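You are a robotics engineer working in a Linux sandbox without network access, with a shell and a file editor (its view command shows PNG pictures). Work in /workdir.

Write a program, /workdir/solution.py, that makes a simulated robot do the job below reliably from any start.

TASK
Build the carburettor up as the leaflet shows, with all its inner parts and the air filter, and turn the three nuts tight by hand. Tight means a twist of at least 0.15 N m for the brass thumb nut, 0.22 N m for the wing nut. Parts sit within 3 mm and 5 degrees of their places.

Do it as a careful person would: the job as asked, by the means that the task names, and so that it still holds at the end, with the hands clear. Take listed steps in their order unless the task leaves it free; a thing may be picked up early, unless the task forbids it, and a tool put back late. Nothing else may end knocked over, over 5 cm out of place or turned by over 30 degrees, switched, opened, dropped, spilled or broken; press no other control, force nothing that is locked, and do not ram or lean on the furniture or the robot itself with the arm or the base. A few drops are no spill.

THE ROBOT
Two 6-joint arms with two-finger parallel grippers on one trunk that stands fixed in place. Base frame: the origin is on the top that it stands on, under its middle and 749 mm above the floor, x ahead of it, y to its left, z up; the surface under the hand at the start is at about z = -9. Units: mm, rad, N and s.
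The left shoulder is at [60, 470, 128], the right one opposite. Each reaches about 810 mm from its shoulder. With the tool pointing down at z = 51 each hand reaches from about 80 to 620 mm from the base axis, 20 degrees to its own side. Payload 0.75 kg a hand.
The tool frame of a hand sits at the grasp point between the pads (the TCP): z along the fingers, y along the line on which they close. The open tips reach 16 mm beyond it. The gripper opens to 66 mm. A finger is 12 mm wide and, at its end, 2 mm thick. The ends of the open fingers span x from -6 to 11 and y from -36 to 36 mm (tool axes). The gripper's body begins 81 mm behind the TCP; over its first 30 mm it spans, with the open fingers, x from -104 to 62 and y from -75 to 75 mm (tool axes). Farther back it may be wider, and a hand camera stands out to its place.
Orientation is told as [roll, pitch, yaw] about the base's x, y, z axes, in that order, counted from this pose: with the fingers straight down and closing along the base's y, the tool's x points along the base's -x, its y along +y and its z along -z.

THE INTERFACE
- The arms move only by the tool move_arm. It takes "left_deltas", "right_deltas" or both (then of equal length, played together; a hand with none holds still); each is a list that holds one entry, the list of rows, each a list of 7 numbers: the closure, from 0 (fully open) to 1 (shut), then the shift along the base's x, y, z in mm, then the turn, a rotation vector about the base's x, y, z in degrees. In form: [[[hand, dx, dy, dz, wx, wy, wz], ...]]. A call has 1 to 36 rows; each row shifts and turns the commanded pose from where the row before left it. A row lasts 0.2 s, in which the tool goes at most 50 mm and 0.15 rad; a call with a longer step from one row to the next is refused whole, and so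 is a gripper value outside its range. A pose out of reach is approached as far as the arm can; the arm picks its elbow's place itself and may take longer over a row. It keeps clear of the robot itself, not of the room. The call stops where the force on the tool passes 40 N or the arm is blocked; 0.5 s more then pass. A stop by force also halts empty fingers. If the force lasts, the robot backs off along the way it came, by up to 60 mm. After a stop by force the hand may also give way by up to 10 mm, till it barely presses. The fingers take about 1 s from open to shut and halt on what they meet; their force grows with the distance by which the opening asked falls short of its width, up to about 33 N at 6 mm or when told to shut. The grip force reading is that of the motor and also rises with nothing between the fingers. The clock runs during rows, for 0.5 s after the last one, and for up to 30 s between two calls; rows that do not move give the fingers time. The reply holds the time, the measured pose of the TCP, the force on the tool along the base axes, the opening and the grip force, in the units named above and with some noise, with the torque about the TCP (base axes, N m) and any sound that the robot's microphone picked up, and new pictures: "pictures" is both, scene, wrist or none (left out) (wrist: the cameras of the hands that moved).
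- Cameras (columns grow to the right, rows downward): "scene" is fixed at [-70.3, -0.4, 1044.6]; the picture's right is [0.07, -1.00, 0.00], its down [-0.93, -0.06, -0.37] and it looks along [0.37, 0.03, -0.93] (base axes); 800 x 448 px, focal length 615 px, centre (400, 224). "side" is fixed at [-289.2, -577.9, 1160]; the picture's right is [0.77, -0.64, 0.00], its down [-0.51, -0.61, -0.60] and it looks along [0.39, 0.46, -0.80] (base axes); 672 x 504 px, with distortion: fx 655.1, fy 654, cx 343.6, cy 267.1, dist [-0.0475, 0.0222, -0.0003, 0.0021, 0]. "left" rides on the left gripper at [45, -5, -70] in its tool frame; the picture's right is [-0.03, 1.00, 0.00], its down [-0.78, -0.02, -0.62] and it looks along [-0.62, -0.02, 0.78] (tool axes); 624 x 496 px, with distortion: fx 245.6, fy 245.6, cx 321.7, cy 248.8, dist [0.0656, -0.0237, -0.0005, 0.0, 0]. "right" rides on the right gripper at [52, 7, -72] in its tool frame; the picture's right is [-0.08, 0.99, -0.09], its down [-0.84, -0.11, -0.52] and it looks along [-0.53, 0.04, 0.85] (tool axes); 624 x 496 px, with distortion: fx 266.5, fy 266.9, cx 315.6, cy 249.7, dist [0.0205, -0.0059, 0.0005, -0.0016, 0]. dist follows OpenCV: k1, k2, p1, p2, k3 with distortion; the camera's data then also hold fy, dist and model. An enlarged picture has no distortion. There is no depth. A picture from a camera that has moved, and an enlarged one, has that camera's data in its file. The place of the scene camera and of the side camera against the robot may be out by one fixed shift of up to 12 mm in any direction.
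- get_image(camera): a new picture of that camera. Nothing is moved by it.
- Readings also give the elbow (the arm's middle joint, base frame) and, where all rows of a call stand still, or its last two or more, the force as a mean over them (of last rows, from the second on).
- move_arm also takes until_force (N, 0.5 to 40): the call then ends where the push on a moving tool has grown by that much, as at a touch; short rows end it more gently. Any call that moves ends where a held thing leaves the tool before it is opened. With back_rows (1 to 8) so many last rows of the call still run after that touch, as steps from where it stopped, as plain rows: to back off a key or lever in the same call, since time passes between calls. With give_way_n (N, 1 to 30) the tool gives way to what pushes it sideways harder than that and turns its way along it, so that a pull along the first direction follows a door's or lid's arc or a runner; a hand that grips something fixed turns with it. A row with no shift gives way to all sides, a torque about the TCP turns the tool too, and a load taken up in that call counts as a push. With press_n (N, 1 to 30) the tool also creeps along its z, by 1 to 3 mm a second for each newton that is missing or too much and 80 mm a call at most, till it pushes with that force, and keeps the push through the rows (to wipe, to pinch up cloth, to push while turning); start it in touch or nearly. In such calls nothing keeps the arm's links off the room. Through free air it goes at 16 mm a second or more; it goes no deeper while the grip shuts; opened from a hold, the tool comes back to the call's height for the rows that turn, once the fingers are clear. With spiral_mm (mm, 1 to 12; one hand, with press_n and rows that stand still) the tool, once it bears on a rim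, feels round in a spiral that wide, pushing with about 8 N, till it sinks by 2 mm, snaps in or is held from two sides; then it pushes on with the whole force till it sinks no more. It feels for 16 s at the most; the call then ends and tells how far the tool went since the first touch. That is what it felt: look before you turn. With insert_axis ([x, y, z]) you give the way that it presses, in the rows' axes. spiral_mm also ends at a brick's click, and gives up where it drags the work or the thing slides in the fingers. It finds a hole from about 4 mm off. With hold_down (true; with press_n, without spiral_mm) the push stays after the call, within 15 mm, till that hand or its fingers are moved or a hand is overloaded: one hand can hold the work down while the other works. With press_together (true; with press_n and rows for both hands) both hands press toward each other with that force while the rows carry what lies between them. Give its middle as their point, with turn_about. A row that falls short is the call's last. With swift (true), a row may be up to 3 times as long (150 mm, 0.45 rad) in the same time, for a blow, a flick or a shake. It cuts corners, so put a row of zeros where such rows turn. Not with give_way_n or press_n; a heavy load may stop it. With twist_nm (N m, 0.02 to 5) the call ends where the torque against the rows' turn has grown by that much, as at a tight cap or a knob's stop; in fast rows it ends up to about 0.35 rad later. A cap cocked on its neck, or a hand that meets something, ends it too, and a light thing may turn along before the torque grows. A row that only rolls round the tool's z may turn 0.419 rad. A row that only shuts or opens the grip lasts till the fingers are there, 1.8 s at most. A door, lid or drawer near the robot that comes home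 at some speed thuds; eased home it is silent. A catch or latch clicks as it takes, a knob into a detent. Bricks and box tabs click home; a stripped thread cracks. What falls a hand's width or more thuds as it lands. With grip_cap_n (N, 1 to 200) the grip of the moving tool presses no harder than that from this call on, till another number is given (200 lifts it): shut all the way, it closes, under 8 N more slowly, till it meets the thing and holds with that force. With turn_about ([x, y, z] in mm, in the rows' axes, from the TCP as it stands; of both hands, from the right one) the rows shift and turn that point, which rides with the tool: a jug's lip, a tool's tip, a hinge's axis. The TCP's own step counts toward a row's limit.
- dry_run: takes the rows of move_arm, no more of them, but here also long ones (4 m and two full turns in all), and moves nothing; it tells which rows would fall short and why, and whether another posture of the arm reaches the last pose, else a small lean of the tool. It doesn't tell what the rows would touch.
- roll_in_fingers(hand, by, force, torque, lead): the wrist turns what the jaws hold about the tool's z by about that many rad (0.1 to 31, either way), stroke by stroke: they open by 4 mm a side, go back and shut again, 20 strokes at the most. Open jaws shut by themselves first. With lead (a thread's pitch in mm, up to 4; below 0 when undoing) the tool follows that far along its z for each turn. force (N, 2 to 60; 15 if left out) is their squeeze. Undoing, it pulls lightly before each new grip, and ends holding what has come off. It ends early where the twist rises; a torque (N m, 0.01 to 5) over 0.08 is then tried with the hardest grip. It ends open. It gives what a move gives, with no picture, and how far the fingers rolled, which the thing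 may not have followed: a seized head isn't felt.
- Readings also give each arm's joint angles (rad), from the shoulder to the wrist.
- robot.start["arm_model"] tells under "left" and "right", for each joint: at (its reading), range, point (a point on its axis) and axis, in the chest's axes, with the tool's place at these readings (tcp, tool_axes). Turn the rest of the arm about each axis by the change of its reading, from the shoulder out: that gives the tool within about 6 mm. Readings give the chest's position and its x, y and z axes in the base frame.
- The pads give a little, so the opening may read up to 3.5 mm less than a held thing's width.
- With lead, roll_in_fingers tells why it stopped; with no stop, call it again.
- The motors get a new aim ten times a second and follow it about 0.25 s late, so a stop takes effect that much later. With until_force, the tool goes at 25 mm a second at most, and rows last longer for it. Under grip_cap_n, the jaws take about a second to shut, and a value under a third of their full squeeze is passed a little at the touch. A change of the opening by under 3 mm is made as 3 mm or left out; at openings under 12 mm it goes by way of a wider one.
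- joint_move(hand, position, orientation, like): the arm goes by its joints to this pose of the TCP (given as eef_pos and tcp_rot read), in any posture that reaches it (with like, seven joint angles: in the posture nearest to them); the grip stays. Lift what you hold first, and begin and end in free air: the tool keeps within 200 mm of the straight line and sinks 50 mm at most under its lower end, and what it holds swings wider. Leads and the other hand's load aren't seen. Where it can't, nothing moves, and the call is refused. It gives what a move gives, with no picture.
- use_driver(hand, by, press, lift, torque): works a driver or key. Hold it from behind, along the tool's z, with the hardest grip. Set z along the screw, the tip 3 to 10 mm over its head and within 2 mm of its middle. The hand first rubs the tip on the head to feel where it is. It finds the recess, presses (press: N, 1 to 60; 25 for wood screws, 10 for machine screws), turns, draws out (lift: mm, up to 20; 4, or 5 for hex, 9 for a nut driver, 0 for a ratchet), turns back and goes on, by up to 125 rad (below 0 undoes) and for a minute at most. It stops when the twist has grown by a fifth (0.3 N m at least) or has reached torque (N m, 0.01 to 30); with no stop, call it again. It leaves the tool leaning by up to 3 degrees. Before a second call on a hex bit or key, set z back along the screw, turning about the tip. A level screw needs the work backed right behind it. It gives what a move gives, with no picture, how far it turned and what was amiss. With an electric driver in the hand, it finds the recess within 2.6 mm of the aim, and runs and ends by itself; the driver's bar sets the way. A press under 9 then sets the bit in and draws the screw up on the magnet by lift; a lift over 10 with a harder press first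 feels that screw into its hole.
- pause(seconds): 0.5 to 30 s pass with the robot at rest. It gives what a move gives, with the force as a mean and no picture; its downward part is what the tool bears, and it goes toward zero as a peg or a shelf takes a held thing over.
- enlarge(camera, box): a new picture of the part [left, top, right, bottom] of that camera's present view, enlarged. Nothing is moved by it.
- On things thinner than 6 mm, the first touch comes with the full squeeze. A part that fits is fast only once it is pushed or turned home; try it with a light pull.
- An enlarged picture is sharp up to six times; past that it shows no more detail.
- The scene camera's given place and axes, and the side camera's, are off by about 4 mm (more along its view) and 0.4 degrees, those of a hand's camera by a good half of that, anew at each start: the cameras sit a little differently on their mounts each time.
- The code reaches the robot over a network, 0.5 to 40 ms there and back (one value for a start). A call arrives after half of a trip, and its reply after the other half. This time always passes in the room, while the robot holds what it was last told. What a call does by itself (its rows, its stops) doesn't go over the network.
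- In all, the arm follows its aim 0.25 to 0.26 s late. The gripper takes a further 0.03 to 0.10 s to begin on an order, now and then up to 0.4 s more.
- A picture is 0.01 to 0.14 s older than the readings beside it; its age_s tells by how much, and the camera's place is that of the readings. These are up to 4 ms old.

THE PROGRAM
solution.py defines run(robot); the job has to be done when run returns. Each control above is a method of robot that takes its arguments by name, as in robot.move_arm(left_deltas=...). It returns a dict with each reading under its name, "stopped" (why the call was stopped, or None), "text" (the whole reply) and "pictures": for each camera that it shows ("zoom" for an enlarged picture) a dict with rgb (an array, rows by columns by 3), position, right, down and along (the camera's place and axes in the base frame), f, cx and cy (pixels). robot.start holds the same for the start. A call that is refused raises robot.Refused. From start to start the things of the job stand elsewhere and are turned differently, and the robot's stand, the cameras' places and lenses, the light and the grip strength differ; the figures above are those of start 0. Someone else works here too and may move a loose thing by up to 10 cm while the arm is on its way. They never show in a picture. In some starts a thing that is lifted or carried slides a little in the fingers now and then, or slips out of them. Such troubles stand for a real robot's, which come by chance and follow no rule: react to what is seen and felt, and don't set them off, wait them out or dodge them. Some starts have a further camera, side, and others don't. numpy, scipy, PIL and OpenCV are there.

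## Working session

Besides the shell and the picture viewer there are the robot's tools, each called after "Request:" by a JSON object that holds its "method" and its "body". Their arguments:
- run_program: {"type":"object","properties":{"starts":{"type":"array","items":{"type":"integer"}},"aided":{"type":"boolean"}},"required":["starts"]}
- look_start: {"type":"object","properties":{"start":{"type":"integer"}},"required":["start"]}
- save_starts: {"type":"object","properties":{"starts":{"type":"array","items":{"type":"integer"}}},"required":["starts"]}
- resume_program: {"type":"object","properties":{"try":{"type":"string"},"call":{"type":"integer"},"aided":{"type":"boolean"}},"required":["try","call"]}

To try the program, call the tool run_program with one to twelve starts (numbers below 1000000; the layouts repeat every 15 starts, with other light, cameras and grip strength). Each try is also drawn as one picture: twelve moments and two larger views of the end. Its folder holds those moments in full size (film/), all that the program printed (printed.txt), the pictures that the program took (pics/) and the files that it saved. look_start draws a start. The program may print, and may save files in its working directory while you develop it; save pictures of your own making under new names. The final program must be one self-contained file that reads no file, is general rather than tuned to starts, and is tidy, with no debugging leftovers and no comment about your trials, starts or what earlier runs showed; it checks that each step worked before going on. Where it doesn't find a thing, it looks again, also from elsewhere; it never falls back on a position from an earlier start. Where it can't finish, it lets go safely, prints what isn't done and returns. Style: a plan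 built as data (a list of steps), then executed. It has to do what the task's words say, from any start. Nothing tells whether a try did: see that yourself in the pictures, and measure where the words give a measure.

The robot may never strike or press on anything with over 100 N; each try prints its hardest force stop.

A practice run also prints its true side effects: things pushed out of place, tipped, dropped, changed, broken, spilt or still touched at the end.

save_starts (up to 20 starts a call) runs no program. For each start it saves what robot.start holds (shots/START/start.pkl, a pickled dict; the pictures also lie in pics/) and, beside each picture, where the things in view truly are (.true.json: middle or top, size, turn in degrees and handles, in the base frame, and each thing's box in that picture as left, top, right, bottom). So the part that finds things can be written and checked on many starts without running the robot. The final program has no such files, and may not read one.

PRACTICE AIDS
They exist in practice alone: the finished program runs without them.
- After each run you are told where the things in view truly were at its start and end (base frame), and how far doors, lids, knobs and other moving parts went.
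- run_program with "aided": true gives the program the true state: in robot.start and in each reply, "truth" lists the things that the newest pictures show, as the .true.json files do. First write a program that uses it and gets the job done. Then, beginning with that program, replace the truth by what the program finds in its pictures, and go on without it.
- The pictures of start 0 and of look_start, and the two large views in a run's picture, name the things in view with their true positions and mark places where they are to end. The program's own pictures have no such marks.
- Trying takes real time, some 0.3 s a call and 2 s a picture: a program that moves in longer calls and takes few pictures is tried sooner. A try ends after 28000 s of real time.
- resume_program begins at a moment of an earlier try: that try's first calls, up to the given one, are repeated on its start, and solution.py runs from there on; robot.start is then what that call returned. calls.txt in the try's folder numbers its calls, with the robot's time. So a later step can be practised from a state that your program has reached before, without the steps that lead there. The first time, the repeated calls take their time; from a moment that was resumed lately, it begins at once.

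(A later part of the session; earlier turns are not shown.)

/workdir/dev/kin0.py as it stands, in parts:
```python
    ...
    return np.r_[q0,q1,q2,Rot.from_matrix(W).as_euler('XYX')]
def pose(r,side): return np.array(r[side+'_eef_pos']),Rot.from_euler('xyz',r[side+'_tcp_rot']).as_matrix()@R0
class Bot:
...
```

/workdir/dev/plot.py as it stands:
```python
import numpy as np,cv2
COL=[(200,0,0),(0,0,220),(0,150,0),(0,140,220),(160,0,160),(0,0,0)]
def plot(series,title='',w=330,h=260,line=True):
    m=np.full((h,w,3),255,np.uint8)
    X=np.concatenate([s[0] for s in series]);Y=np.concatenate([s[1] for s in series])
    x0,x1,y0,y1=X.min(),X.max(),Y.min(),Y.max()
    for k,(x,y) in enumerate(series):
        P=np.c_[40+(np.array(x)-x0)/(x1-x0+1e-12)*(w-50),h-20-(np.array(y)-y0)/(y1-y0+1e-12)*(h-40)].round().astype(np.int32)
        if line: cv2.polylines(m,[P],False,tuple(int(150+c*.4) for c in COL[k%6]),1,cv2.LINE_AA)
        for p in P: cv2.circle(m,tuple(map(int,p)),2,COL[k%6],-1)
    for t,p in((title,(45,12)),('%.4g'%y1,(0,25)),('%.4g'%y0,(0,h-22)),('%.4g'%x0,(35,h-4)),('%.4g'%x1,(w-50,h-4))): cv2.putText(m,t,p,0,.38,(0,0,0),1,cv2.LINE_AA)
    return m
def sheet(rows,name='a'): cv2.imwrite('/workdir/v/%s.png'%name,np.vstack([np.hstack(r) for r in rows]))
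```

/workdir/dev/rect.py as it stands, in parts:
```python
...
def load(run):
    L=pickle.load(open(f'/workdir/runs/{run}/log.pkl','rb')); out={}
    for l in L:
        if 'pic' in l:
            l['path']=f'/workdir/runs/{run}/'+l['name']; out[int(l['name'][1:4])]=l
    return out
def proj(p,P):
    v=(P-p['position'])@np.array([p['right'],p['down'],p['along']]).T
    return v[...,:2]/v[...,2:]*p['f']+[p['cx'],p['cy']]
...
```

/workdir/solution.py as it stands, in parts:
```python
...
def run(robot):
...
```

View /workdir/v/a.png

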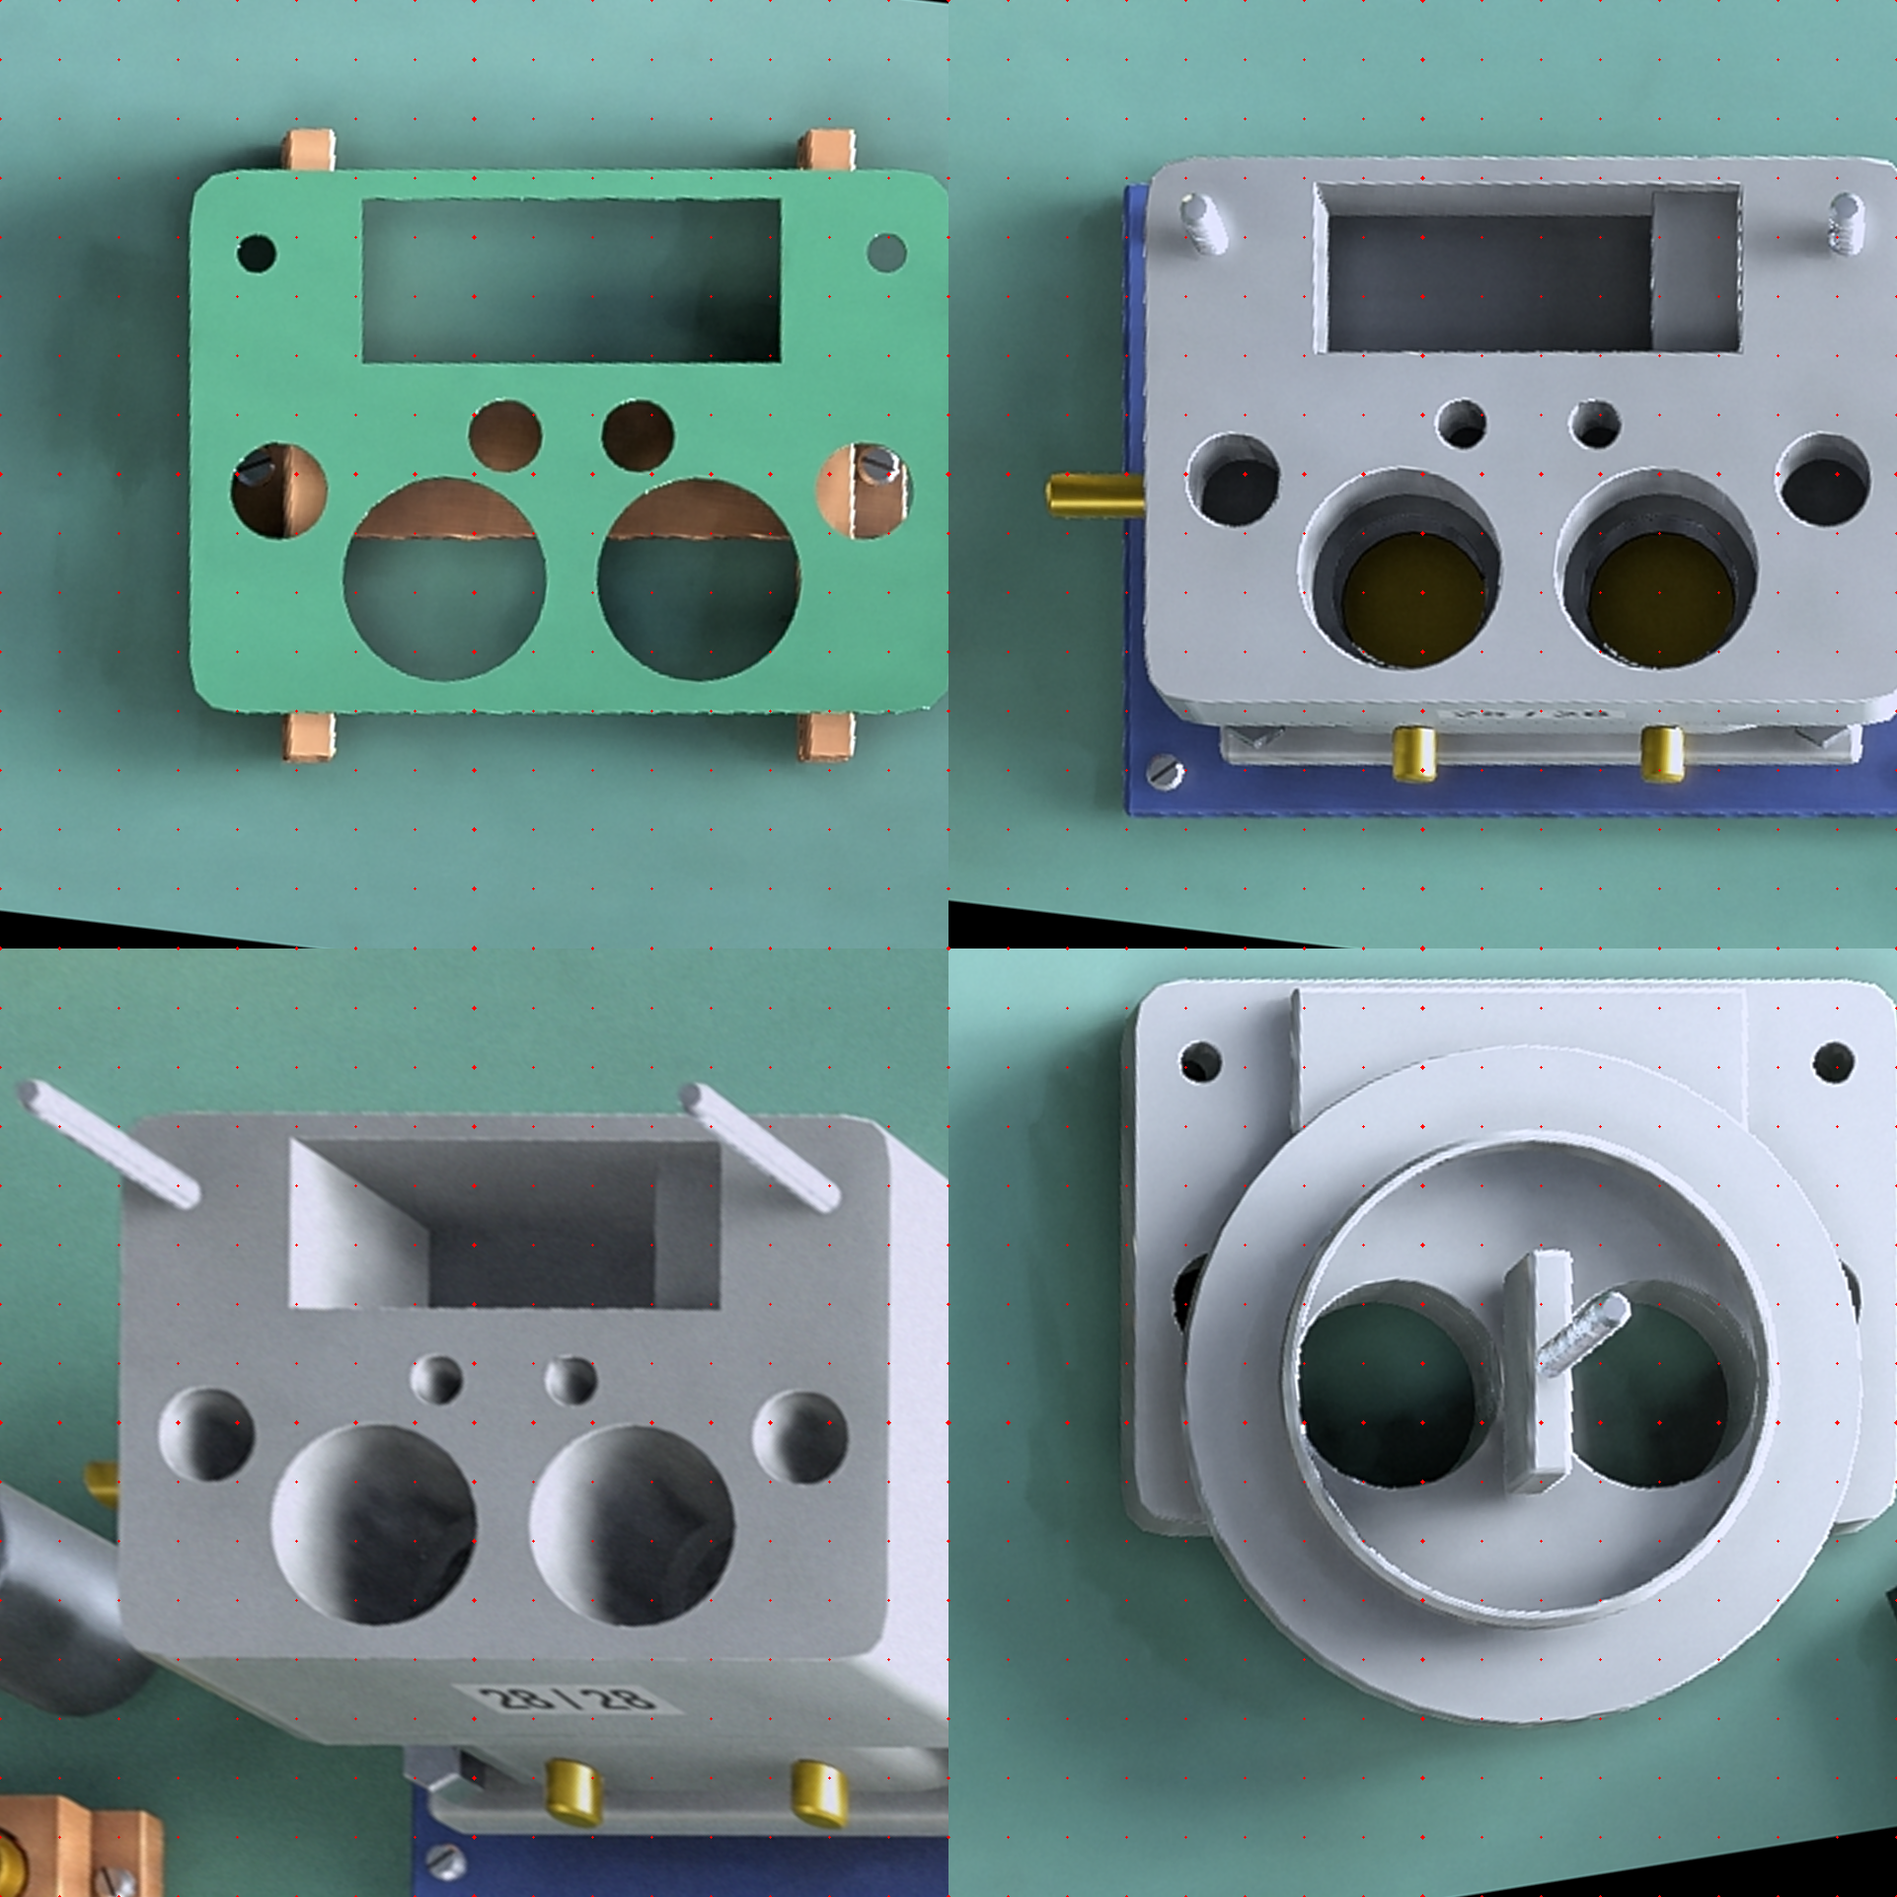

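```bash
cd /workdir; mkdir -p src; cat > src/10_geometry.py <<'E'
"""Builds up the carburettor from its leaflet with the two arms.

Every part is a small edge model. The fixed cameras find the parts, the hand cameras measure
them, and pictures of the carburettor's body tell where each hand truly is. PLAN, at the end of
this file, lists the steps; run() executes them and checks each one before it goes on.
"""
from dataclasses import dataclass, field
from functools import cached_property

import cv2
import numpy as np
from scipy.optimize import least_squares
from scipy.spatial.transform import Rotation

# ---------------------------------------------------------------------------------------------
# Poses: 4 x 4 matrices, in mm and rad
# ---------------------------------------------------------------------------------------------

DEG = np.pi / 180
norm = np.linalg.norm


def pose(place=(0, 0, 0), turn=(0, 0, 0)):
    """A pose from a place and a rotation vector or matrix."""
    turn = np.asarray(turn, float)
    out = np.eye(4)
    out[:3, :3] = turn if turn.ndim == 2 else cv2.Rodrigues(turn)[0]
    out[:3, 3] = place
    return out


def upright(x=0.0, y=0.0, z=0.0, yaw=0.0):
    return pose((x, y, z), (0, 0, yaw))


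def inverse(frame):
    return pose(-frame[:3, :3].T @ frame[:3, 3], frame[:3, :3].T)


def apply(frame, points):
    return np.asarray(points, float) @ frame[:3, :3].T + frame[:3, 3]


def nudged(frame, change):
    """The frame shifted by change[:3] and turned about its own origin by change[3:]."""
    return pose(frame[:3, 3] + change[:3], pose(turn=change[3:6])[:3, :3] @ frame[:3, :3])


def difference(goal, frame):
    """The change that nudges the frame to the goal."""
    turn = Rotation.from_matrix(goal[:3, :3] @ frame[:3, :3].T).as_rotvec()
    return np.r_[goal[:3, 3] - frame[:3, 3], turn]


def raised(frame, height):
    return upright(z=height) @ frame


def yaw_of(frame):
    return np.arctan2(-frame[0, 1], frame[1, 1])


def lean_of(frame):
    return np.arccos(np.clip(frame[2, 2], -1, 1))


def wrap(angle):
    return (angle + np.pi) % (2 * np.pi) - np.pi


def unit(vectors):
    return vectors / np.maximum(norm(vectors, axis=-1, keepdims=True), 1e-9)


def turn_between(first, second):
    """The shortest rotation vector that takes one unit vector to another."""
    axis = np.cross(first, second)
    return unit(axis) * np.arctan2(norm(axis), np.dot(first, second))


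E
cat > src/20_shapes.py <<'E'
# ---------------------------------------------------------------------------------------------
# Shapes: parts are stacks of prisms whose outlines and holes are boxes with round corners
# ---------------------------------------------------------------------------------------------


@dataclass(frozen=True)
class Outline:
    half_x: float
    half_y: float
    corner: float = 0.0
    x: float = 0.0
    y: float = 0.0

    def distance(self, points):
        """How far the points lie outside (negative: inside)."""
        u = np.abs(points[..., 0] - self.x) - self.half_x + self.corner
        v = np.abs(points[..., 1] - self.y) - self.half_y + self.corner
        outside = np.hypot(np.maximum(u, 0), np.maximum(v, 0))
        return outside + np.minimum(np.maximum(u, v), 0) - self.corner

    def samples(self):
        """Points along the outline, and their outward normals."""
        if self.corner == self.half_x:
            angles = np.linspace(0, 2 * np.pi, int(14 + 16 * self.corner ** 0.5), endpoint=False)
            normals = np.c_[np.cos(angles), np.sin(angles)]
            return normals * self.corner + (self.x, self.y), normals
        points, normals = [], []
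        for nx, ny in (1, 0), (0, 1), (-1, 0), (0, -1):
            half = (self.half_y if nx else self.half_x) - self.corner
            count = int(1 + 4 * half ** 0.5)
            for along in (np.arange(count) * 2 + 1 - count) / count * half:
                points.append((nx * self.half_x + ny * along, ny * self.half_y + nx * along))
                normals.append((nx, ny))
        return np.array(points) + (self.x, self.y), np.array(normals, float)


def circle(radius, x=0.0, y=0.0):
    return Outline(radius, radius, radius, x, y)


def pair(radius, x, y):
    return circle(radius, -x, y), circle(radius, x, y)


def at_height(points, z):
    return np.c_[points, np.full(len(points), z)]


@dataclass
class Prism:
    colour: str
    bottom: float
    top: float
    outline: Outline
    holes: tuple = ()
    bevel: float = 0.0
    frame: np.ndarray = field(default_factory=pose)

    @cached_property
    def rims(self):
        """Per edge sample: place, direction, and the normals of the two faces that meet there."""
        b, root = self.bevel, 0.5 ** 0.5
        corners = [(b, 0, (0, 1), (root, root)), (0, b, (root, root), (1, 0))]
        rows = []
        for shape in (self.outline, *self.holes):
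            points, normals = shape.samples()
            normals = normals if shape is self.outline else -normals
            along = at_height(normals[:, ::-1] * (-1, 1), 0)
            for z, up in (self.top, 1), (self.bottom, -1):
                for inset, drop, *faces in corners if b else [(0, 0, (0, 1), (1, 0))]:
                    faces = [at_height(normals * out, rise * up) for out, rise in faces]
                    rows.append([at_height(points - normals * inset, z - up * drop), along, *faces])
        return np.concatenate(rows, axis=1)

    @cached_property
    def face(self):
        """Points spread over the top face."""
        shape, grid = self.outline, np.linspace(-1, 1, 45)
        points = np.dstack(np.meshgrid(grid * shape.half_x + shape.x, grid * shape.half_y + shape.y))
        depth = self.depth(points)
        points = points[depth > min(2.0, 0.6 * depth.max())]
        chosen = np.linspace(0, len(points) - 1, int(6 + (shape.half_x * shape.half_y) ** 0.5 / 2))
        return apply(self.frame, at_height(points[chosen.astype(int)], self.top))

    def depth(self, points):
        """How far the points lie inside the material, seen along the prism."""
        depth = -self.outline.distance(points)
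        for hole in self.holes:
            depth = np.minimum(depth, hole.distance(points))
        return depth

    def edges(self, eye):
        """The edge samples that face the eye: places, directions and which are silhouette."""
        eye = apply(inverse(self.frame), eye)
        points, along, first, second = self.rims
        facing = sum(((eye - points) * face).sum(1) > 0 for face in (first, second))
        points, along, outer = points[facing > 0], along[facing > 0], facing[facing > 0] == 1
        shape = self.outline
        to_eye = eye[:2] - (shape.x, shape.y)
        if shape.corner == shape.half_x < norm(to_eye) and self.top - self.bottom > 4:
            heights = np.arange(self.bottom + self.bevel + 0.7, self.top - self.bevel, 1.2)
            for side in -1, 1:
                angle = np.arctan2(*to_eye[::-1]) + side * np.arccos(shape.corner / norm(to_eye))
                foot = shape.x + shape.corner * np.cos(angle), shape.y + shape.corner * np.sin(angle)
                points = np.r_[points, [(*foot, z) for z in heights]]
                along = np.r_[along, [(0, 0, 1)] * len(heights)]
                outer = np.r_[outer, [True] * len(heights)]
        return apply(self.frame, points), along @ self.frame[:3, :3].T, outer

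    def hides(self, points, eye, margin):
        """Which points the prism, grown by the margin, hides from the eye."""
        local = inverse(self.frame)
        points, shape = apply(local, points), self.outline
        rays = unit(apply(local, eye) - points)
        margin -= 0.05 + 0.55 * self.bevel
        rise = np.where(np.abs(rays[:, 2]) < 1e-6, 1e-6, rays[:, 2])
        ends = (np.array([[self.bottom - margin], [self.top + margin]]) - points[:, 2]) / rise
        flat = np.maximum(norm(rays[:, :2], axis=1), 1e-6)
        middle = (((shape.x, shape.y) - points[:, :2]) * rays[:, :2]).sum(1) / flat ** 2
        half = (np.hypot(shape.half_x, shape.half_y) - 0.41 * shape.corner + margin) / flat
        first = np.maximum(np.maximum(ends.min(0), middle - half), 0)
        last = np.minimum(ends.max(0), middle + half)
        hidden = first < last
        steps = np.linspace(first[hidden], last[hidden], 7)[..., None]
        hidden[hidden] = (self.depth(points[hidden] + steps * rays[hidden]) > -margin).any(0)
        return hidden


@dataclass
class Solid:
    """Prisms at the size that the parts have at this start."""
    prisms: list
    scale: float

    def eye(self, frame, picture):
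        return apply(inverse(frame), picture.eye) / self.scale

    def hides(self, frame, picture, points, margin=0.0):
        local, eye = apply(inverse(frame), points) / self.scale, self.eye(frame, picture)
        return np.any([prism.hides(local, eye, margin) for prism in self.prisms], axis=0)

    def edges(self, frame, picture):
        """The edge samples in view, in the base frame: places, directions and weights."""
        found = [prism.edges(self.eye(frame, picture)) for prism in self.prisms]
        points, along, outer = map(np.concatenate, zip(*found))
        points = apply(frame, points * self.scale)
        seen = ~self.hides(frame, picture, points)
        return points[seen], along[seen] @ frame[:3, :3].T, np.where(outer[seen], 1.0, 0.5)

    def faces(self, frame, picture):
        """Points in view on the solid, in the base frame, and the colours that they have."""
        points = apply(frame, np.concatenate([prism.face for prism in self.prisms]) * self.scale)
        colours = np.array([prism.colour for prism in self.prisms for _ in prism.face])
        seen = ~self.hides(frame, picture, points)
        return points[seen], colours[seen]


E
cat > src/30_vision.py <<'E'
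# ---------------------------------------------------------------------------------------------
# Vision
# ---------------------------------------------------------------------------------------------


def camera_pose(data):
    axes = Rotation.from_matrix(np.array([data["right"], data["down"], data["along"]]).T)
    return pose(data["position"], axes.as_matrix())


class Picture:
    """A picture without distortion, and the pose that its camera is thought to have."""

    def __init__(self, data, frame):
        self.rgb = np.ascontiguousarray(data["rgb"], np.uint8)
        self.focal = np.array([data["f"], data.get("fy", data["f"])])
        self.centre = np.array([data["cx"], data["cy"]]) - 0.5
        self.size = np.array(self.rgb.shape[1::-1])
        self.frame = frame
        self.masked = np.zeros(self.rgb.shape[:2], np.uint8)

    @property
    def eye(self):
        return self.frame[:3, 3]

    def project(self, points):
        local = (points - self.eye) @ self.frame[:3, :3]
        return local[..., :2] / np.maximum(local[..., 2:], 1.0) * self.focal + self.centre

    def on_level(self, pixels, z):
        """Where the rays through these pixels meet the level z."""
        rays = at_height((np.atleast_2d(pixels) - self.centre) / self.focal, 1) @ self.frame[:3, :3].T
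        return self.eye + rays * (z - self.eye[2]) / np.minimum(rays[:, 2:], -1e-3)

    def pixels_per_mm(self, point):
        return self.focal[0] / max((point - self.eye) @ self.frame[:3, 2], 30.0)

    def cells(self, pixels):
        """Row and column of each pixel, and whether the picture shows the scene there."""
        cells = np.rint(pixels).astype(np.int32)
        inner = np.clip(cells, 2, self.size - 3)
        rows, columns = inner[..., 1], inner[..., 0]
        return rows, columns, (cells == inner).all(-1) & (self.masked[rows, columns] == 0)

    def normals(self, points, along):
        return unit(self.project(points + 0.1 * along) - self.project(points))[:, ::-1] * (1, -1)

    @cached_property
    def smooth(self):
        """The picture with its shadows lifted, in units of the noise of its gradient."""
        image = cv2.GaussianBlur(np.sqrt(self.rgb.astype(np.float32) + 12), (0, 0), 1.0)
        noise = np.median(norm(image[::3, 2::3] - image[::3, :-2:3], axis=2))
        return image / np.float32(np.clip(noise, 0.035, 0.12))

    def crossings(self, pixels, normals, reach):
        """Offsets and strengths of the edges met along each normal."""
        steps = np.arange(-reach - 2, reach + 3)
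        lines = pixels[:, None] + steps[:, None] * normals[:, None]
        sideways = normals[:, None, ::-1] * (1, -1)
        left, middle, right = (
            cv2.remap(self.smooth, (lines + k * sideways).astype(np.float32), None,
                      cv2.INTER_LINEAR, borderMode=cv2.BORDER_REPLICATE) for k in (-1.5, 0, 1.5))
        mean = (left + middle + right) / 3
        across = norm(mean[:, 2:] - mean[:, :-2], axis=2)
        before, here, after = across[:, :-2], across[:, 1:-1], across[:, 2:]
        slanted = norm(right - left, axis=2)[:, 2:-2] / 1.5 > 0.5 * here
        peak = (here > before) & (here >= after) & (here > 2.2) & ~slanted
        fine = np.where(peak, (after - before) / np.maximum(4 * here - 2 * (before + after), 1e-6), 0)
        return steps[2:-2] + fine, np.where(peak, here ** 2 / (here ** 2 + 6.0 ** 2), 0)


@dataclass
class Fit:
    frame: np.ndarray
    scale: float
    support: float
    information: np.ndarray


def align(offsets, strengths, slopes, weights, prior, wanted, reach, sharp):
    """The change that puts edge samples on the picture's edges, with a narrowing tolerance.

    slopes tell how each sample moves along its normal; prior pulls the change towards wanted.
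    Returns the change, the share of the samples that lie on an edge and their information.
    """
    change = np.zeros(slopes.shape[1])
    for width in np.r_[np.geomspace(max(reach / 2.5, sharp), sharp, 8), sharp, sharp]:
        likely = strengths * np.exp(-0.5 * ((offsets - (slopes @ change)[:, None]) / width) ** 2)
        total = likely.sum(1)
        targets = (likely * offsets).sum(1) / (total + 1e-9)
        trust = weights * total / (total + 0.15)
        weighted = slopes.T * trust / (4 * width ** 2)
        change = np.linalg.solve(weighted @ slopes + prior, weighted @ targets + prior @ wanted)
    return change, 1.15 * trust.sum() / weights.sum(), weighted @ slopes


def fit(solid, frame, picture, doubt, reach=2.0, others=(), centre=None):
    """Refines the solid's pose in a picture.

    doubt holds the deviations allowed from centre (else from frame): shift, turn and scale.
    reach is how far, in mm, edges are sought; others are (solid, pose) that may hide it.
    """
    centre = frame if centre is None else centre
    prior = np.diag(np.r_[doubt, 1e-6][:7] ** -2.0)
    scale, support, information = solid.scale, 0.0, np.zeros((7, 7))
    zoom = picture.pixels_per_mm(frame[:3, 3])
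    sharp = max(0.8, 0.12 * zoom)
    for span in reach * zoom, reach * zoom / 2.5, 0:
        span = int(max(span, 3 * sharp + 1))
        points, along, weights = Solid(solid.prisms, scale).edges(frame, picture)
        seen = picture.cells(picture.project(points))[2]
        for other, place in others:
            seen &= ~other.hides(place, picture, points, 1.0)
        if seen.sum() < 20:
            return Fit(frame, scale, 0.0, information)
        points, weights = points[seen], weights[seen]
        pixels, normals = picture.project(points), picture.normals(points, along[seen])
        shift = np.stack([((picture.project(points + 0.05 * axis) - pixels) * normals).sum(1) / 0.05
                          for axis in np.eye(3)], axis=1)
        arms = points - frame[:3, 3]
        slopes = np.c_[shift, np.cross(arms, shift), (arms * shift).sum(1) / scale]
        wanted = np.r_[difference(centre, frame), solid.scale - scale]
        change, support, information = align(*picture.crossings(pixels, normals, span), slopes,
                                             weights, prior, wanted, span, sharp)
        frame, scale = nudged(frame, change), scale + change[6]
    return Fit(frame, scale, support, information)


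E
cat > dev/lib.py <<'E'
import glob,pickle,sys,time
_src=''.join(open(f).read() for f in sorted(glob.glob('/workdir/src/[1-8]*.py')))
open('/workdir/dev/_all.py','w').write(_src)
def dbg(*a,**k): pass
exec(compile(_src,'/workdir/dev/_all.py','exec'))
np.set_printoptions(precision=2,suppress=True,linewidth=200)
def load(run):
    L=pickle.load(open(f'/workdir/runs/{run}/log.pkl','rb')); out={}
    for l in L:
        if 'pic' in l:
            l['path']=f'/workdir/runs/{run}/'+l['name']; out[int(l['name'][1:4])]=l
    return out
def getpic(l):
    d=dict(l['pic'],rgb=cv2.imread(l['path'])[:,:,::-1]); return Picture(d,camera_pose(d))
def draw(p,items,txt='',k=1):
    m=p.rgb[:,:,::-1].copy()
    if k!=1: m=cv2.resize(m,None,fx=k,fy=k,interpolation=cv2.INTER_CUBIC)
    for i,(s,f) in enumerate(items):
        P,_,w=s.edges(f,p)
        for u,ww in zip((p.project(P)+.5)*k-.5,w):
            if abs(u).max()<5000: cv2.circle(m,tuple((u*16).round().astype(int).tolist()),12,[(0,0,255),(255,0,255),(255,255,0)][i%3] if ww==1 else (255,80,0),-1,cv2.LINE_AA,4)
    cv2.putText(m,txt,(4,14),0,.45,(0,0,0),3); cv2.putText(m,txt,(4,14),0,.45,(0,255,255),1)
    return m
def sheet(ims,cols=3,name='a',sc=1):
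    if sc!=1: ims=[cv2.resize(m,None,fx=sc,fy=sc,interpolation=cv2.INTER_AREA) for m in ims]
    h=max(m.shape[0] for m in ims); w=max(m.shape[1] for m in ims); rows=-(-len(ims)//cols)
    M=np.zeros((rows*h,cols*w,3),np.uint8)
    for i,m in enumerate(ims): M[i//cols*h:i//cols*h+m.shape[0],i%cols*w:i%cols*w+m.shape[1]]=m
    cv2.imwrite('/workdir/v/'+name+'.png',M)
def toolpose(r,side): return pose(r[side+'_eef_pos'],Rotation.from_euler('xyz',r[side+'_tcp_rot']).as_matrix()@np.diag([-1.,1,-1]))
E
cat >> src/30_vision.py <<'E'
E
cat > dev/t1.py <<'E'
from lib import *
BODY=[Prism('grey',-34,0,Outline(69,49,8),(*pair(18.3,23,-25),*pair(8.6,53,-9),*pair(4.6,12,1),Outline(38,15,0,0,29))),
 *[Prism('grey',0,30,c,bevel=.5) for c in pair(3,57,34)]]
S=Solid(BODY,.934)
def chamfer(p):
    g=p.smooth; gx=cv2.Sobel(g,cv2.CV_32F,1,0)/4; gy=cv2.Sobel(g,cv2.CV_32F,0,1)/4
    a=(gx*gx).sum(2);b=(gy*gy).sum(2);c=(gx*gy).sum(2); th=.5*np.arctan2(2*c,a-b); m=np.sqrt(np.hypot(a-b,2*c))
    e=cv2.Canny((20*m*np.cos(th)).astype(np.int16),(20*m*np.sin(th)).astype(np.int16),20*3,20*6,L2gradient=True)>0
    return np.array([cv2.distanceTransform((~(e&(np.cos(2*(th-k*np.pi/12))>np.cos(.55)))).astype(np.uint8),cv2.DIST_L2,3) for k in range(12)])
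def search(S,T,p,D,rad,step,yaws,zs=(0,)):
    g=np.arange(-rad,rad+.1,step); O=np.array(np.meshgrid(g,g,zs)).reshape(3,-1).T; best=(-1,None)
    for y in yaws:
        F=nudged(T,np.r_[0,0,0,0,0,y]); P,A,w=S.edges(F,p); i=np.linspace(0,len(P)-1,120).astype(int); P,A,w=P[i],A[i],w[i]
        n=p.normals(P,A); k=np.rint(np.arctan2(n[:,1],n[:,0])/np.pi*12).astype(int)%12
        r,c,ok=p.cells(p.project(P+O[:,None])); tol=step*1.5*p.pixels_per_mm(T[:3,3])
        s=(np.clip(1-D[k,r,c]/tol,0,1)*ok)@w/w.sum(); j=s.argmax()
        if s[j]>best[0]: best=(s[j],nudged(F,np.r_[O[j],0,0,0]))
    return best
if __name__=='__main__':
  L=load('006_start22'); T=upright(312,78,52,-97*DEG); ims=[]; out={}
  for i,l in L.items():
    if l['tag'] not in('cal','body'): continue
    t=time.time(); p=getpic(l); D=chamfer(p)
    s,F=search(S,T,p,D,45,3,np.arange(-9,10,3)*DEG,(-10,0,10)); t1=time.time()
    f=fit(S,F,p,[20]*3+[.1]*3,6); f=fit(S,f.frame,p,[20]*3+[.1]*3,2)
    print(i,l['cam'],'%.2f %.2f'%(s,f.support),difference(f.frame,T)*[1,1,1,57.3,57.3,57.3],'%.2f %.2f'%(t1-t,time.time()-t1))
    ims.append(draw(p,[(S,f.frame)],str(i))); out[i]=(inverse(f.frame)@p.frame,f.support)
  pickle.dump(out,open('cal22.pkl','wb'))
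  sheet(ims[1:10])
E
cd dev; python3 t1.py
```

```text
3 scene 0.81 0.77 [  2.25 -16.79   6.29   0.29  -1.71  -0.06] 0.28 0.03
17 side 0.81 0.70 [ -3.9  -12.73  10.44  -0.04   0.43  -0.29] 0.23 0.03
140 left 0.58 0.54 [ 5.82 10.47  8.43  2.11 -0.55 -1.47] 0.23 0.03
142 left 0.77 0.66 [ 4.83  5.82 12.56  1.6  -0.58 -1.48] 0.23 0.03
144 left 0.68 0.67 [ 6.7   4.02 12.31  2.11 -1.43 -1.53] 0.23 0.03
146 left 0.66 0.58 [ 3.98  8.   12.59  1.34 -1.92 -1.73] 0.22 0.03
148 left 0.64 0.58 [-1.28  6.2   6.05  2.36 -0.78 -1.78] 0.23 0.03
150 left 0.69 0.66 [ 8.31  3.87 13.48  2.45 -1.26 -0.95] 0.22 0.03
152 left 0.72 0.65 [ 3.08  8.52  7.14  2.17 -1.05 -1.74] 0.22 0.03
154 left 0.75 0.66 [ 4.08  2.71 11.47  2.02 -1.34 -1.72] 0.23 0.03
156 left 0.63 0.58 [-4.19  4.4   6.64  2.26 -2.51 -2.41] 0.22 0.03
158 left 0.76 0.67 [ 0.75  9.31  8.1   2.46 -0.64 -1.5 ] 0.22 0.03
160 left 0.75 0.67 [ 6.24  2.81 12.54  2.14 -1.87 -1.51] 0.22 0.03
162 left 0.62 0.66 [ 6.63  3.61 12.7   1.86 -1.58 -1.51] 0.22 0.03
164 left 0.67 0.72 [ 1.01 -3.18 15.61  1.42 -2.51 -2.07] 0.21 0.03
166 left 0.71 0.65 [ 5.3   1.56 11.42  2.13 -2.65 -1.9 ] 0.23 0.03
168 left 0.82 0.67 [ 2.17  4.77 11.45  2.35 -0.61 -1.62] 0.23 0.03
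170 left 0.60 0.54 [ 1.02  5.26 11.27  1.62 -0.99 -1.91] 0.23 0.03
172 left 0.74 0.62 [-0.18  4.37  9.43  1.98 -0.9  -2.21] 0.22 0.03
174 left 0.66 0.62 [-0.2   7.56  8.72  2.54 -0.34 -2.28] 0.22 0.03
176 left 0.75 0.64 [ 0.35  3.69  8.5   2.12 -0.89 -2.28] 0.22 0.03
178 left 0.76 0.68 [-0.42  9.96  5.52  2.02 -0.77 -1.53] 0.22 0.03
180 left 0.60 0.56 [ 0.77  0.18 14.81  1.84 -1.5  -1.68] 0.23 0.03
182 left 0.78 0.62 [ 0.04  2.89 10.32  2.1  -0.62 -2.16] 0.24 0.03
184 left 0.79 0.71 [ 0.25  4.12 11.16  2.25 -1.15 -1.95] 0.21 0.03
186 left 0.73 0.69 [-0.3  10.21  6.69  2.33 -0.49 -1.63] 0.22 0.03
188 left 0.66 0.55 [-0.25  3.98 10.28  1.94 -0.19 -2.05] 0.22 0.03
190 left 0.69 0.62 [ 0.39  7.04  8.96  2.55 -0.88 -1.97] 0.23 0.03
192 left 0.62 0.47 [ 8.53 -2.3   7.32  0.33 -3.25 -3.66] 0.22 0.03
194 left 0.70 0.64 [ 1.06  8.31  8.39  2.6  -0.3  -2.2 ] 0.23 0.03
196 left 0.53 0.54 [ 0.83  9.16  6.12  2.12 -0.35 -2.19] 0.23 0.03
198 left 0.70 0.63 [ 2.48  9.8   8.68  2.32 -0.85 -1.72] 0.23 0.03
200 left 0.56 0.52 [ 3.45  1.64 13.34  2.36 -1.77 -1.19] 0.23 0.03
202 left 0.65 0.54 [ 0.84  7.49  8.95  2.2  -0.79 -2.04] 0.22 0.03
204 left 0.82 0.67 [ 4.08  6.56 13.22  2.24 -1.16 -1.69] 0.23 0.03
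206 left 0.63 0.56 [ 6.53  2.38 14.34  2.06 -0.92 -1.27] 0.22 0.03
208 left 0.68 0.65 [-6.86  6.33  1.44  2.15 -0.47 -2.64] 0.22 0.03
210 left 0.64 0.56 [-0.1   4.65  9.5   2.11 -1.03 -2.36] 0.24 0.03
222 right 0.60 0.61 [  3.68 -12.52   3.09   1.03   4.18  -4.33] 0.22 0.03
224 right 0.51 0.55 [ 3.05 -2.41 13.24  1.72  3.72 -4.03] 0.23 0.02
226 right 0.20 0.17 [-50.54  32.56  -5.1    1.48   4.22   5.56] 0.21 0.02
228 right 0.49 0.39 [-0.31 -1.24 13.55  1.59  3.65 -3.66] 0.23 0.02
230 right 0.32 0.82 [ 6.57 -5.45 10.33  2.56  4.44 -4.24] 0.21 0.02
232 right 0.25 0.81 [-3.33 -3.5   8.46  2.25  3.16 -3.42] 0.20 0.02
234 right 0.34 0.88 [ 3.73 -7.22  7.89  2.06  3.46 -4.37] 0.21 0.02
236 right 0.36 0.18 [ 3.06 40.95 -0.88 -0.41  3.69 -6.89] 0.23 0.02
238 right 0.25 0.83 [ 4.49 -4.57 12.73  1.54  3.86 -4.24] 0.21 0.02
240 right 0.46 0.62 [ 3.76 -1.19 14.68  1.83  3.32 -4.  ] 0.23 0.02
242 right 0.61 0.63 [-1.16  0.97 16.03  1.89  4.19 -3.36] 0.23 0.03
244 right 0.27 0.78 [-0.92 -6.67  7.53  1.86  2.73 -3.72] 0.21 0.02
246 right 0.63 0.68 [-0.03 -2.32 12.86  1.53  4.08 -3.54] 0.23 0.03
248 right 0.14 0.11 [-42.67 -29.38  -9.64  -2.34   6.48  -3.31] 0.20 0.02
250 right 0.64 0.74 [ 4.52 -4.71 11.64  1.62  3.92 -4.17] 0.22 0.03
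252 right 0.58 0.75 [-2.14 -0.91 12.33  1.76  3.62 -3.44] 0.22 0.02
254 right 0.60 0.41 [22.54 15.68 -0.85  3.56  3.2  -7.23] 0.22 0.02
256 right 0.57 0.64 [ 1.91 -2.72 11.58  1.63  3.42 -3.9 ] 0.22 0.02
258 right 0.67 0.68 [-4.09 -6.33  6.58  1.43  4.52 -3.6 ] 0.22 0.02
260 right 0.43 0.78 [ 2.2  -3.13 11.55  2.16  3.88 -4.08] 0.20 0.02
```

View /workdir/v/a.png

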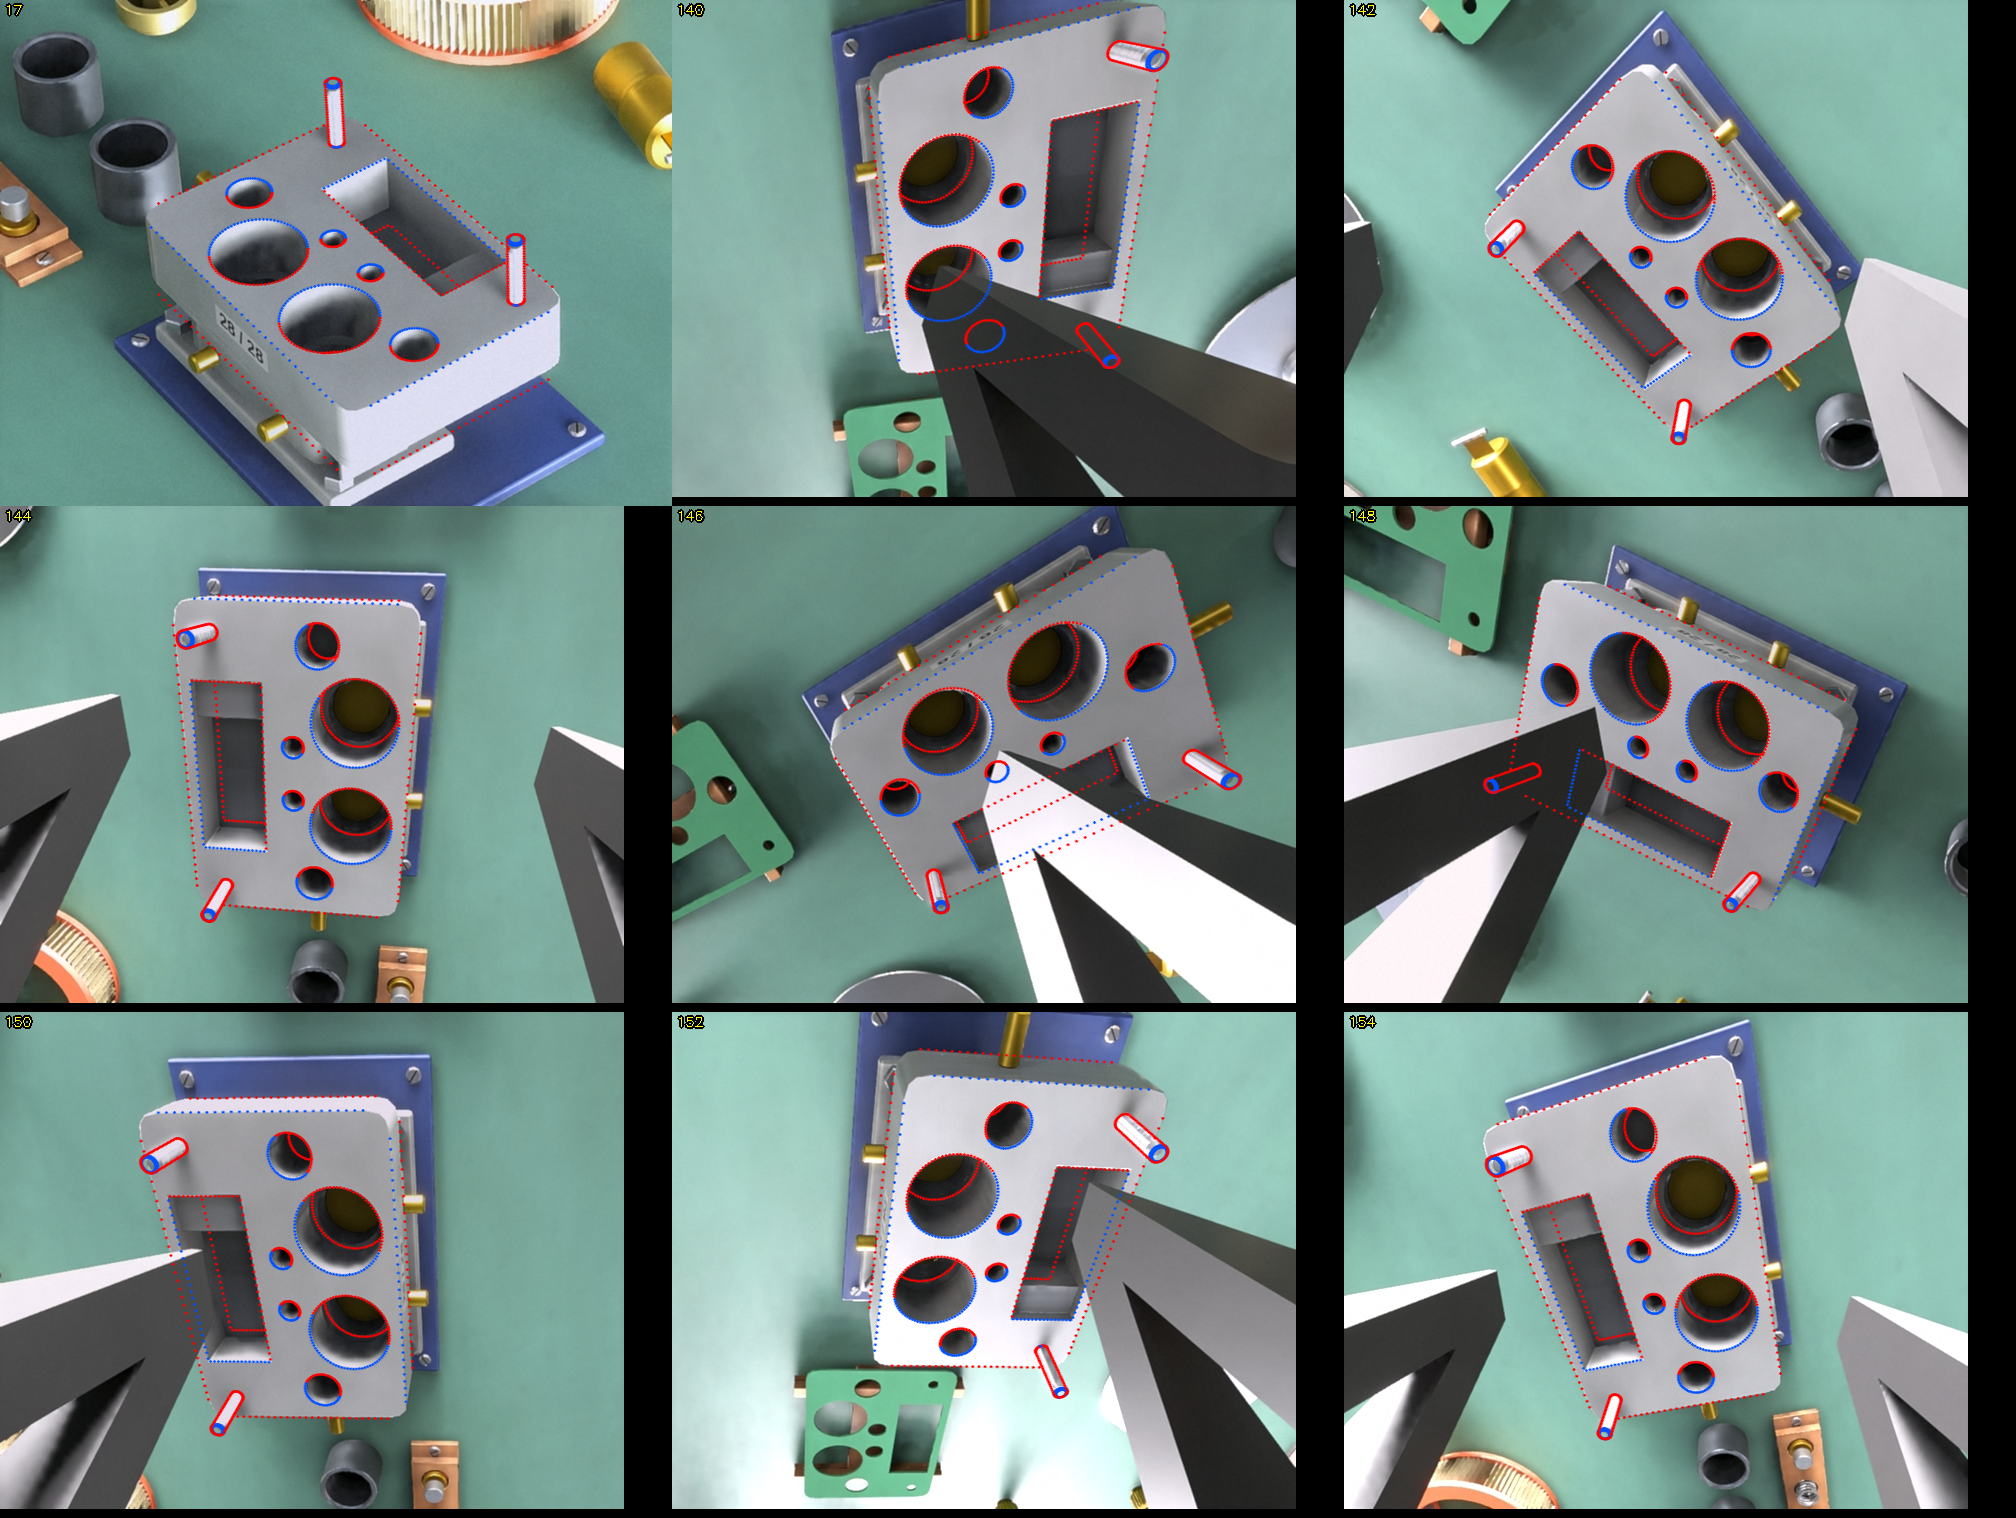

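```bash
cd /workdir; python3 - <<'E'
import re
s=open('src/20_shapes.py').read()
s=s.replace("int(14 + 16 * self.corner ** 0.5)","int(17 * self.corner ** 0.5)").replace("int(1 + 4 * half ** 0.5)","int(1 + 6 * half ** 0.5)")
s=s.replace("""    bevel: float = 0.0
""","""    bevel: float = 0.0
    blind: bool = False
""").replace("""            for z, up in (self.top, 1), (self.bottom, -1):
""","""            ends = (self.top, 1), (self.bottom, -1)
            for z, up in ends[:1] if self.blind and shape is not self.outline else ends:
""")
open('src/20_shapes.py','w').write(s)
E
cat > dev/meas.py <<'E'
from lib import *
from plot import plot
def support(S,F,p,sharp=.7):
    P,A,w=S.edges(F,p); ok=p.cells(p.project(P))[2]; P,A,w=P[ok],A[ok],w[ok]
    o,s=p.crossings(p.project(P),p.normals(P,A),3)
    return (w*((s*np.exp(-.5*(o/sharp)**2)).max(1)-.25)).sum()
def scan(make,par,views,names,rng,n=21,sharp=.7,plots=None):
    """views: [pic,frame,scale]"""
    for k in names:
        r=rng[k] if isinstance(rng,dict) else rng
        vs=par[k]+np.linspace(-r,r,n); ys=[]
        for v in vs:
            m=make(**{**par,k:v}); ys.append(sum(support(Solid(m,s),F,p,sharp) for p,F,s in views))
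        ys=np.array(ys); j=ys.argmax(); v=vs[j]
        if 0<j<n-1: v+=(vs[1]-vs[0])*.5*(ys[j+1]-ys[j-1])/(2*ys[j]-ys[j-1]-ys[j+1]+1e-9)
        par[k]=round(float(v),2)
        if plots is not None: plots.append(plot([(vs,ys)],'%s %.2f'%(k,v),260,180))
    return par
def refit(make,par,views,doubt=[10]*3+[.1]*3,reach=1.5):
    m=make(**par); o=[]
    for v in views:
        f=fit(Solid(m,v[2]),v[1],v[0],doubt,reach); v[1]=f.frame; o.append(f.support)
    return np.array(o)
E
cat > dev/t2.py <<'E'
from meas import *
def make(h,hx,hy,rb,xb,yb,rs,xs,ys,re,xe,ye,wx,wy,wc,sh,sr,sx,sy,pz,px,py,pc,bz,br,fz,lz,lx,pz1,pz2):
  return [Prism('grey',-h,0,Outline(hx,hy,8),(*pair(rb,xb,yb),*pair(rs,xs,ys),*pair(re,xe,ye),Outline(wx,wy,0,0,wc)),blind=True),
   *[Prism('grey',0,sh,c) for c in pair(sr,sx,sy)],Prism('blue',pz-4,pz,Outline(px,py,0,0,pc)),
   *[Prism('grey',bz-30,bz,circle(18.2,x,-25),(circle(br,x,-25),),blind=True) for x in(-23,23)],
   Prism('grey',fz-1,fz,Outline(37.9,14.9,0,0,29)),Prism('grey',lz-30,lz,Outline((37.9-lx)/2,14.9,0,(37.9+lx)/2,29)),
   Prism('grey',pz1-1,pz1,circle(8.5,-53,-9)),Prism('grey',pz2-1,pz2,circle(8.5,53,-9))]
par=dict(h=30,hx=69,hy=49,rb=18.3,xb=23,yb=-25,rs=8.6,xs=53,ys=-9,re=4.6,xe=12,ye=1,wx=38,wy=15,wc=29,sh=29,sr=3,sx=57,sy=34,pz=-56,px=80,py=60,pc=0,bz=-28,br=14,fz=-29,lz=-5,lx=24,pz1=-25,pz2=-25)
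L=load('006_start22'); C=pickle.load(open('cal22.pkl','rb')); views=[]
for i in [17,142,144,150,152,154,158,168,184,186,204,258]:
    p=getpic(L[i]); views.append([p,p.frame@inverse(C[i][0]),.934])
best=max((sum(support(Solid([Prism('blue',z-4,z,Outline(x,x-20))],s),F,p,1.5) for p,F,s in views),z,x) for z in range(-66,-46) for x in range(76,85)); print(best); par.update(pz=best[1],px=best[2],py=best[2]-20)
pl=[]
scan(make,par,views,'h sh py pc bz fz lz lx lz br pz1 pz2'.split(),5,plots=pl); print(refit(make,par,views))
scan(make,par,views,list(par),.5,9,plots=pl); print(refit(make,par,views)); print(par)
sheet(pl,7,'b'); sheet([draw(p,[(Solid(make(**par),s),F)]) for p,F,s in views[:6]])
E
cd dev; time python3 t2.py
```

```text
(np.float64(349.55277895878646), -66, 80)
[0.76 0.8  0.81 0.77 0.76 0.81 0.81 0.81 0.75 0.82 0.73 0.74]
[0.77 0.85 0.84 0.8  0.81 0.85 0.85 0.84 0.78 0.87 0.76 0.76]
{'h': 29.72, 'hx': 69.0, 'hy': 48.98, 'rb': 18.15, 'xb': 23.01, 'yb': -24.9, 'rs': 8.33, 'xs': 53.09, 'ys': -9.08, 're': 4.22, 'xe': 12.01, 'ye': 0.92, 'wx': 38.13, 'wy': 15.05, 'wc': 28.91, 'sh': 25.49, 'sr': 2.97, 'sx': 57.07, 'sy': 34.04, 'pz': -66.32, 'px': 79.94, 'py': 60.68, 'pc': -0.01, 'bz': -25.99, 'br': 13.84, 'fz': -24.78, 'lz': -0.08, 'lx': 19.68, 'pz1': -26.52, 'pz2': -25.96}
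real	0m40.769s
user	0m40.855s
sys	0m0.056s
```

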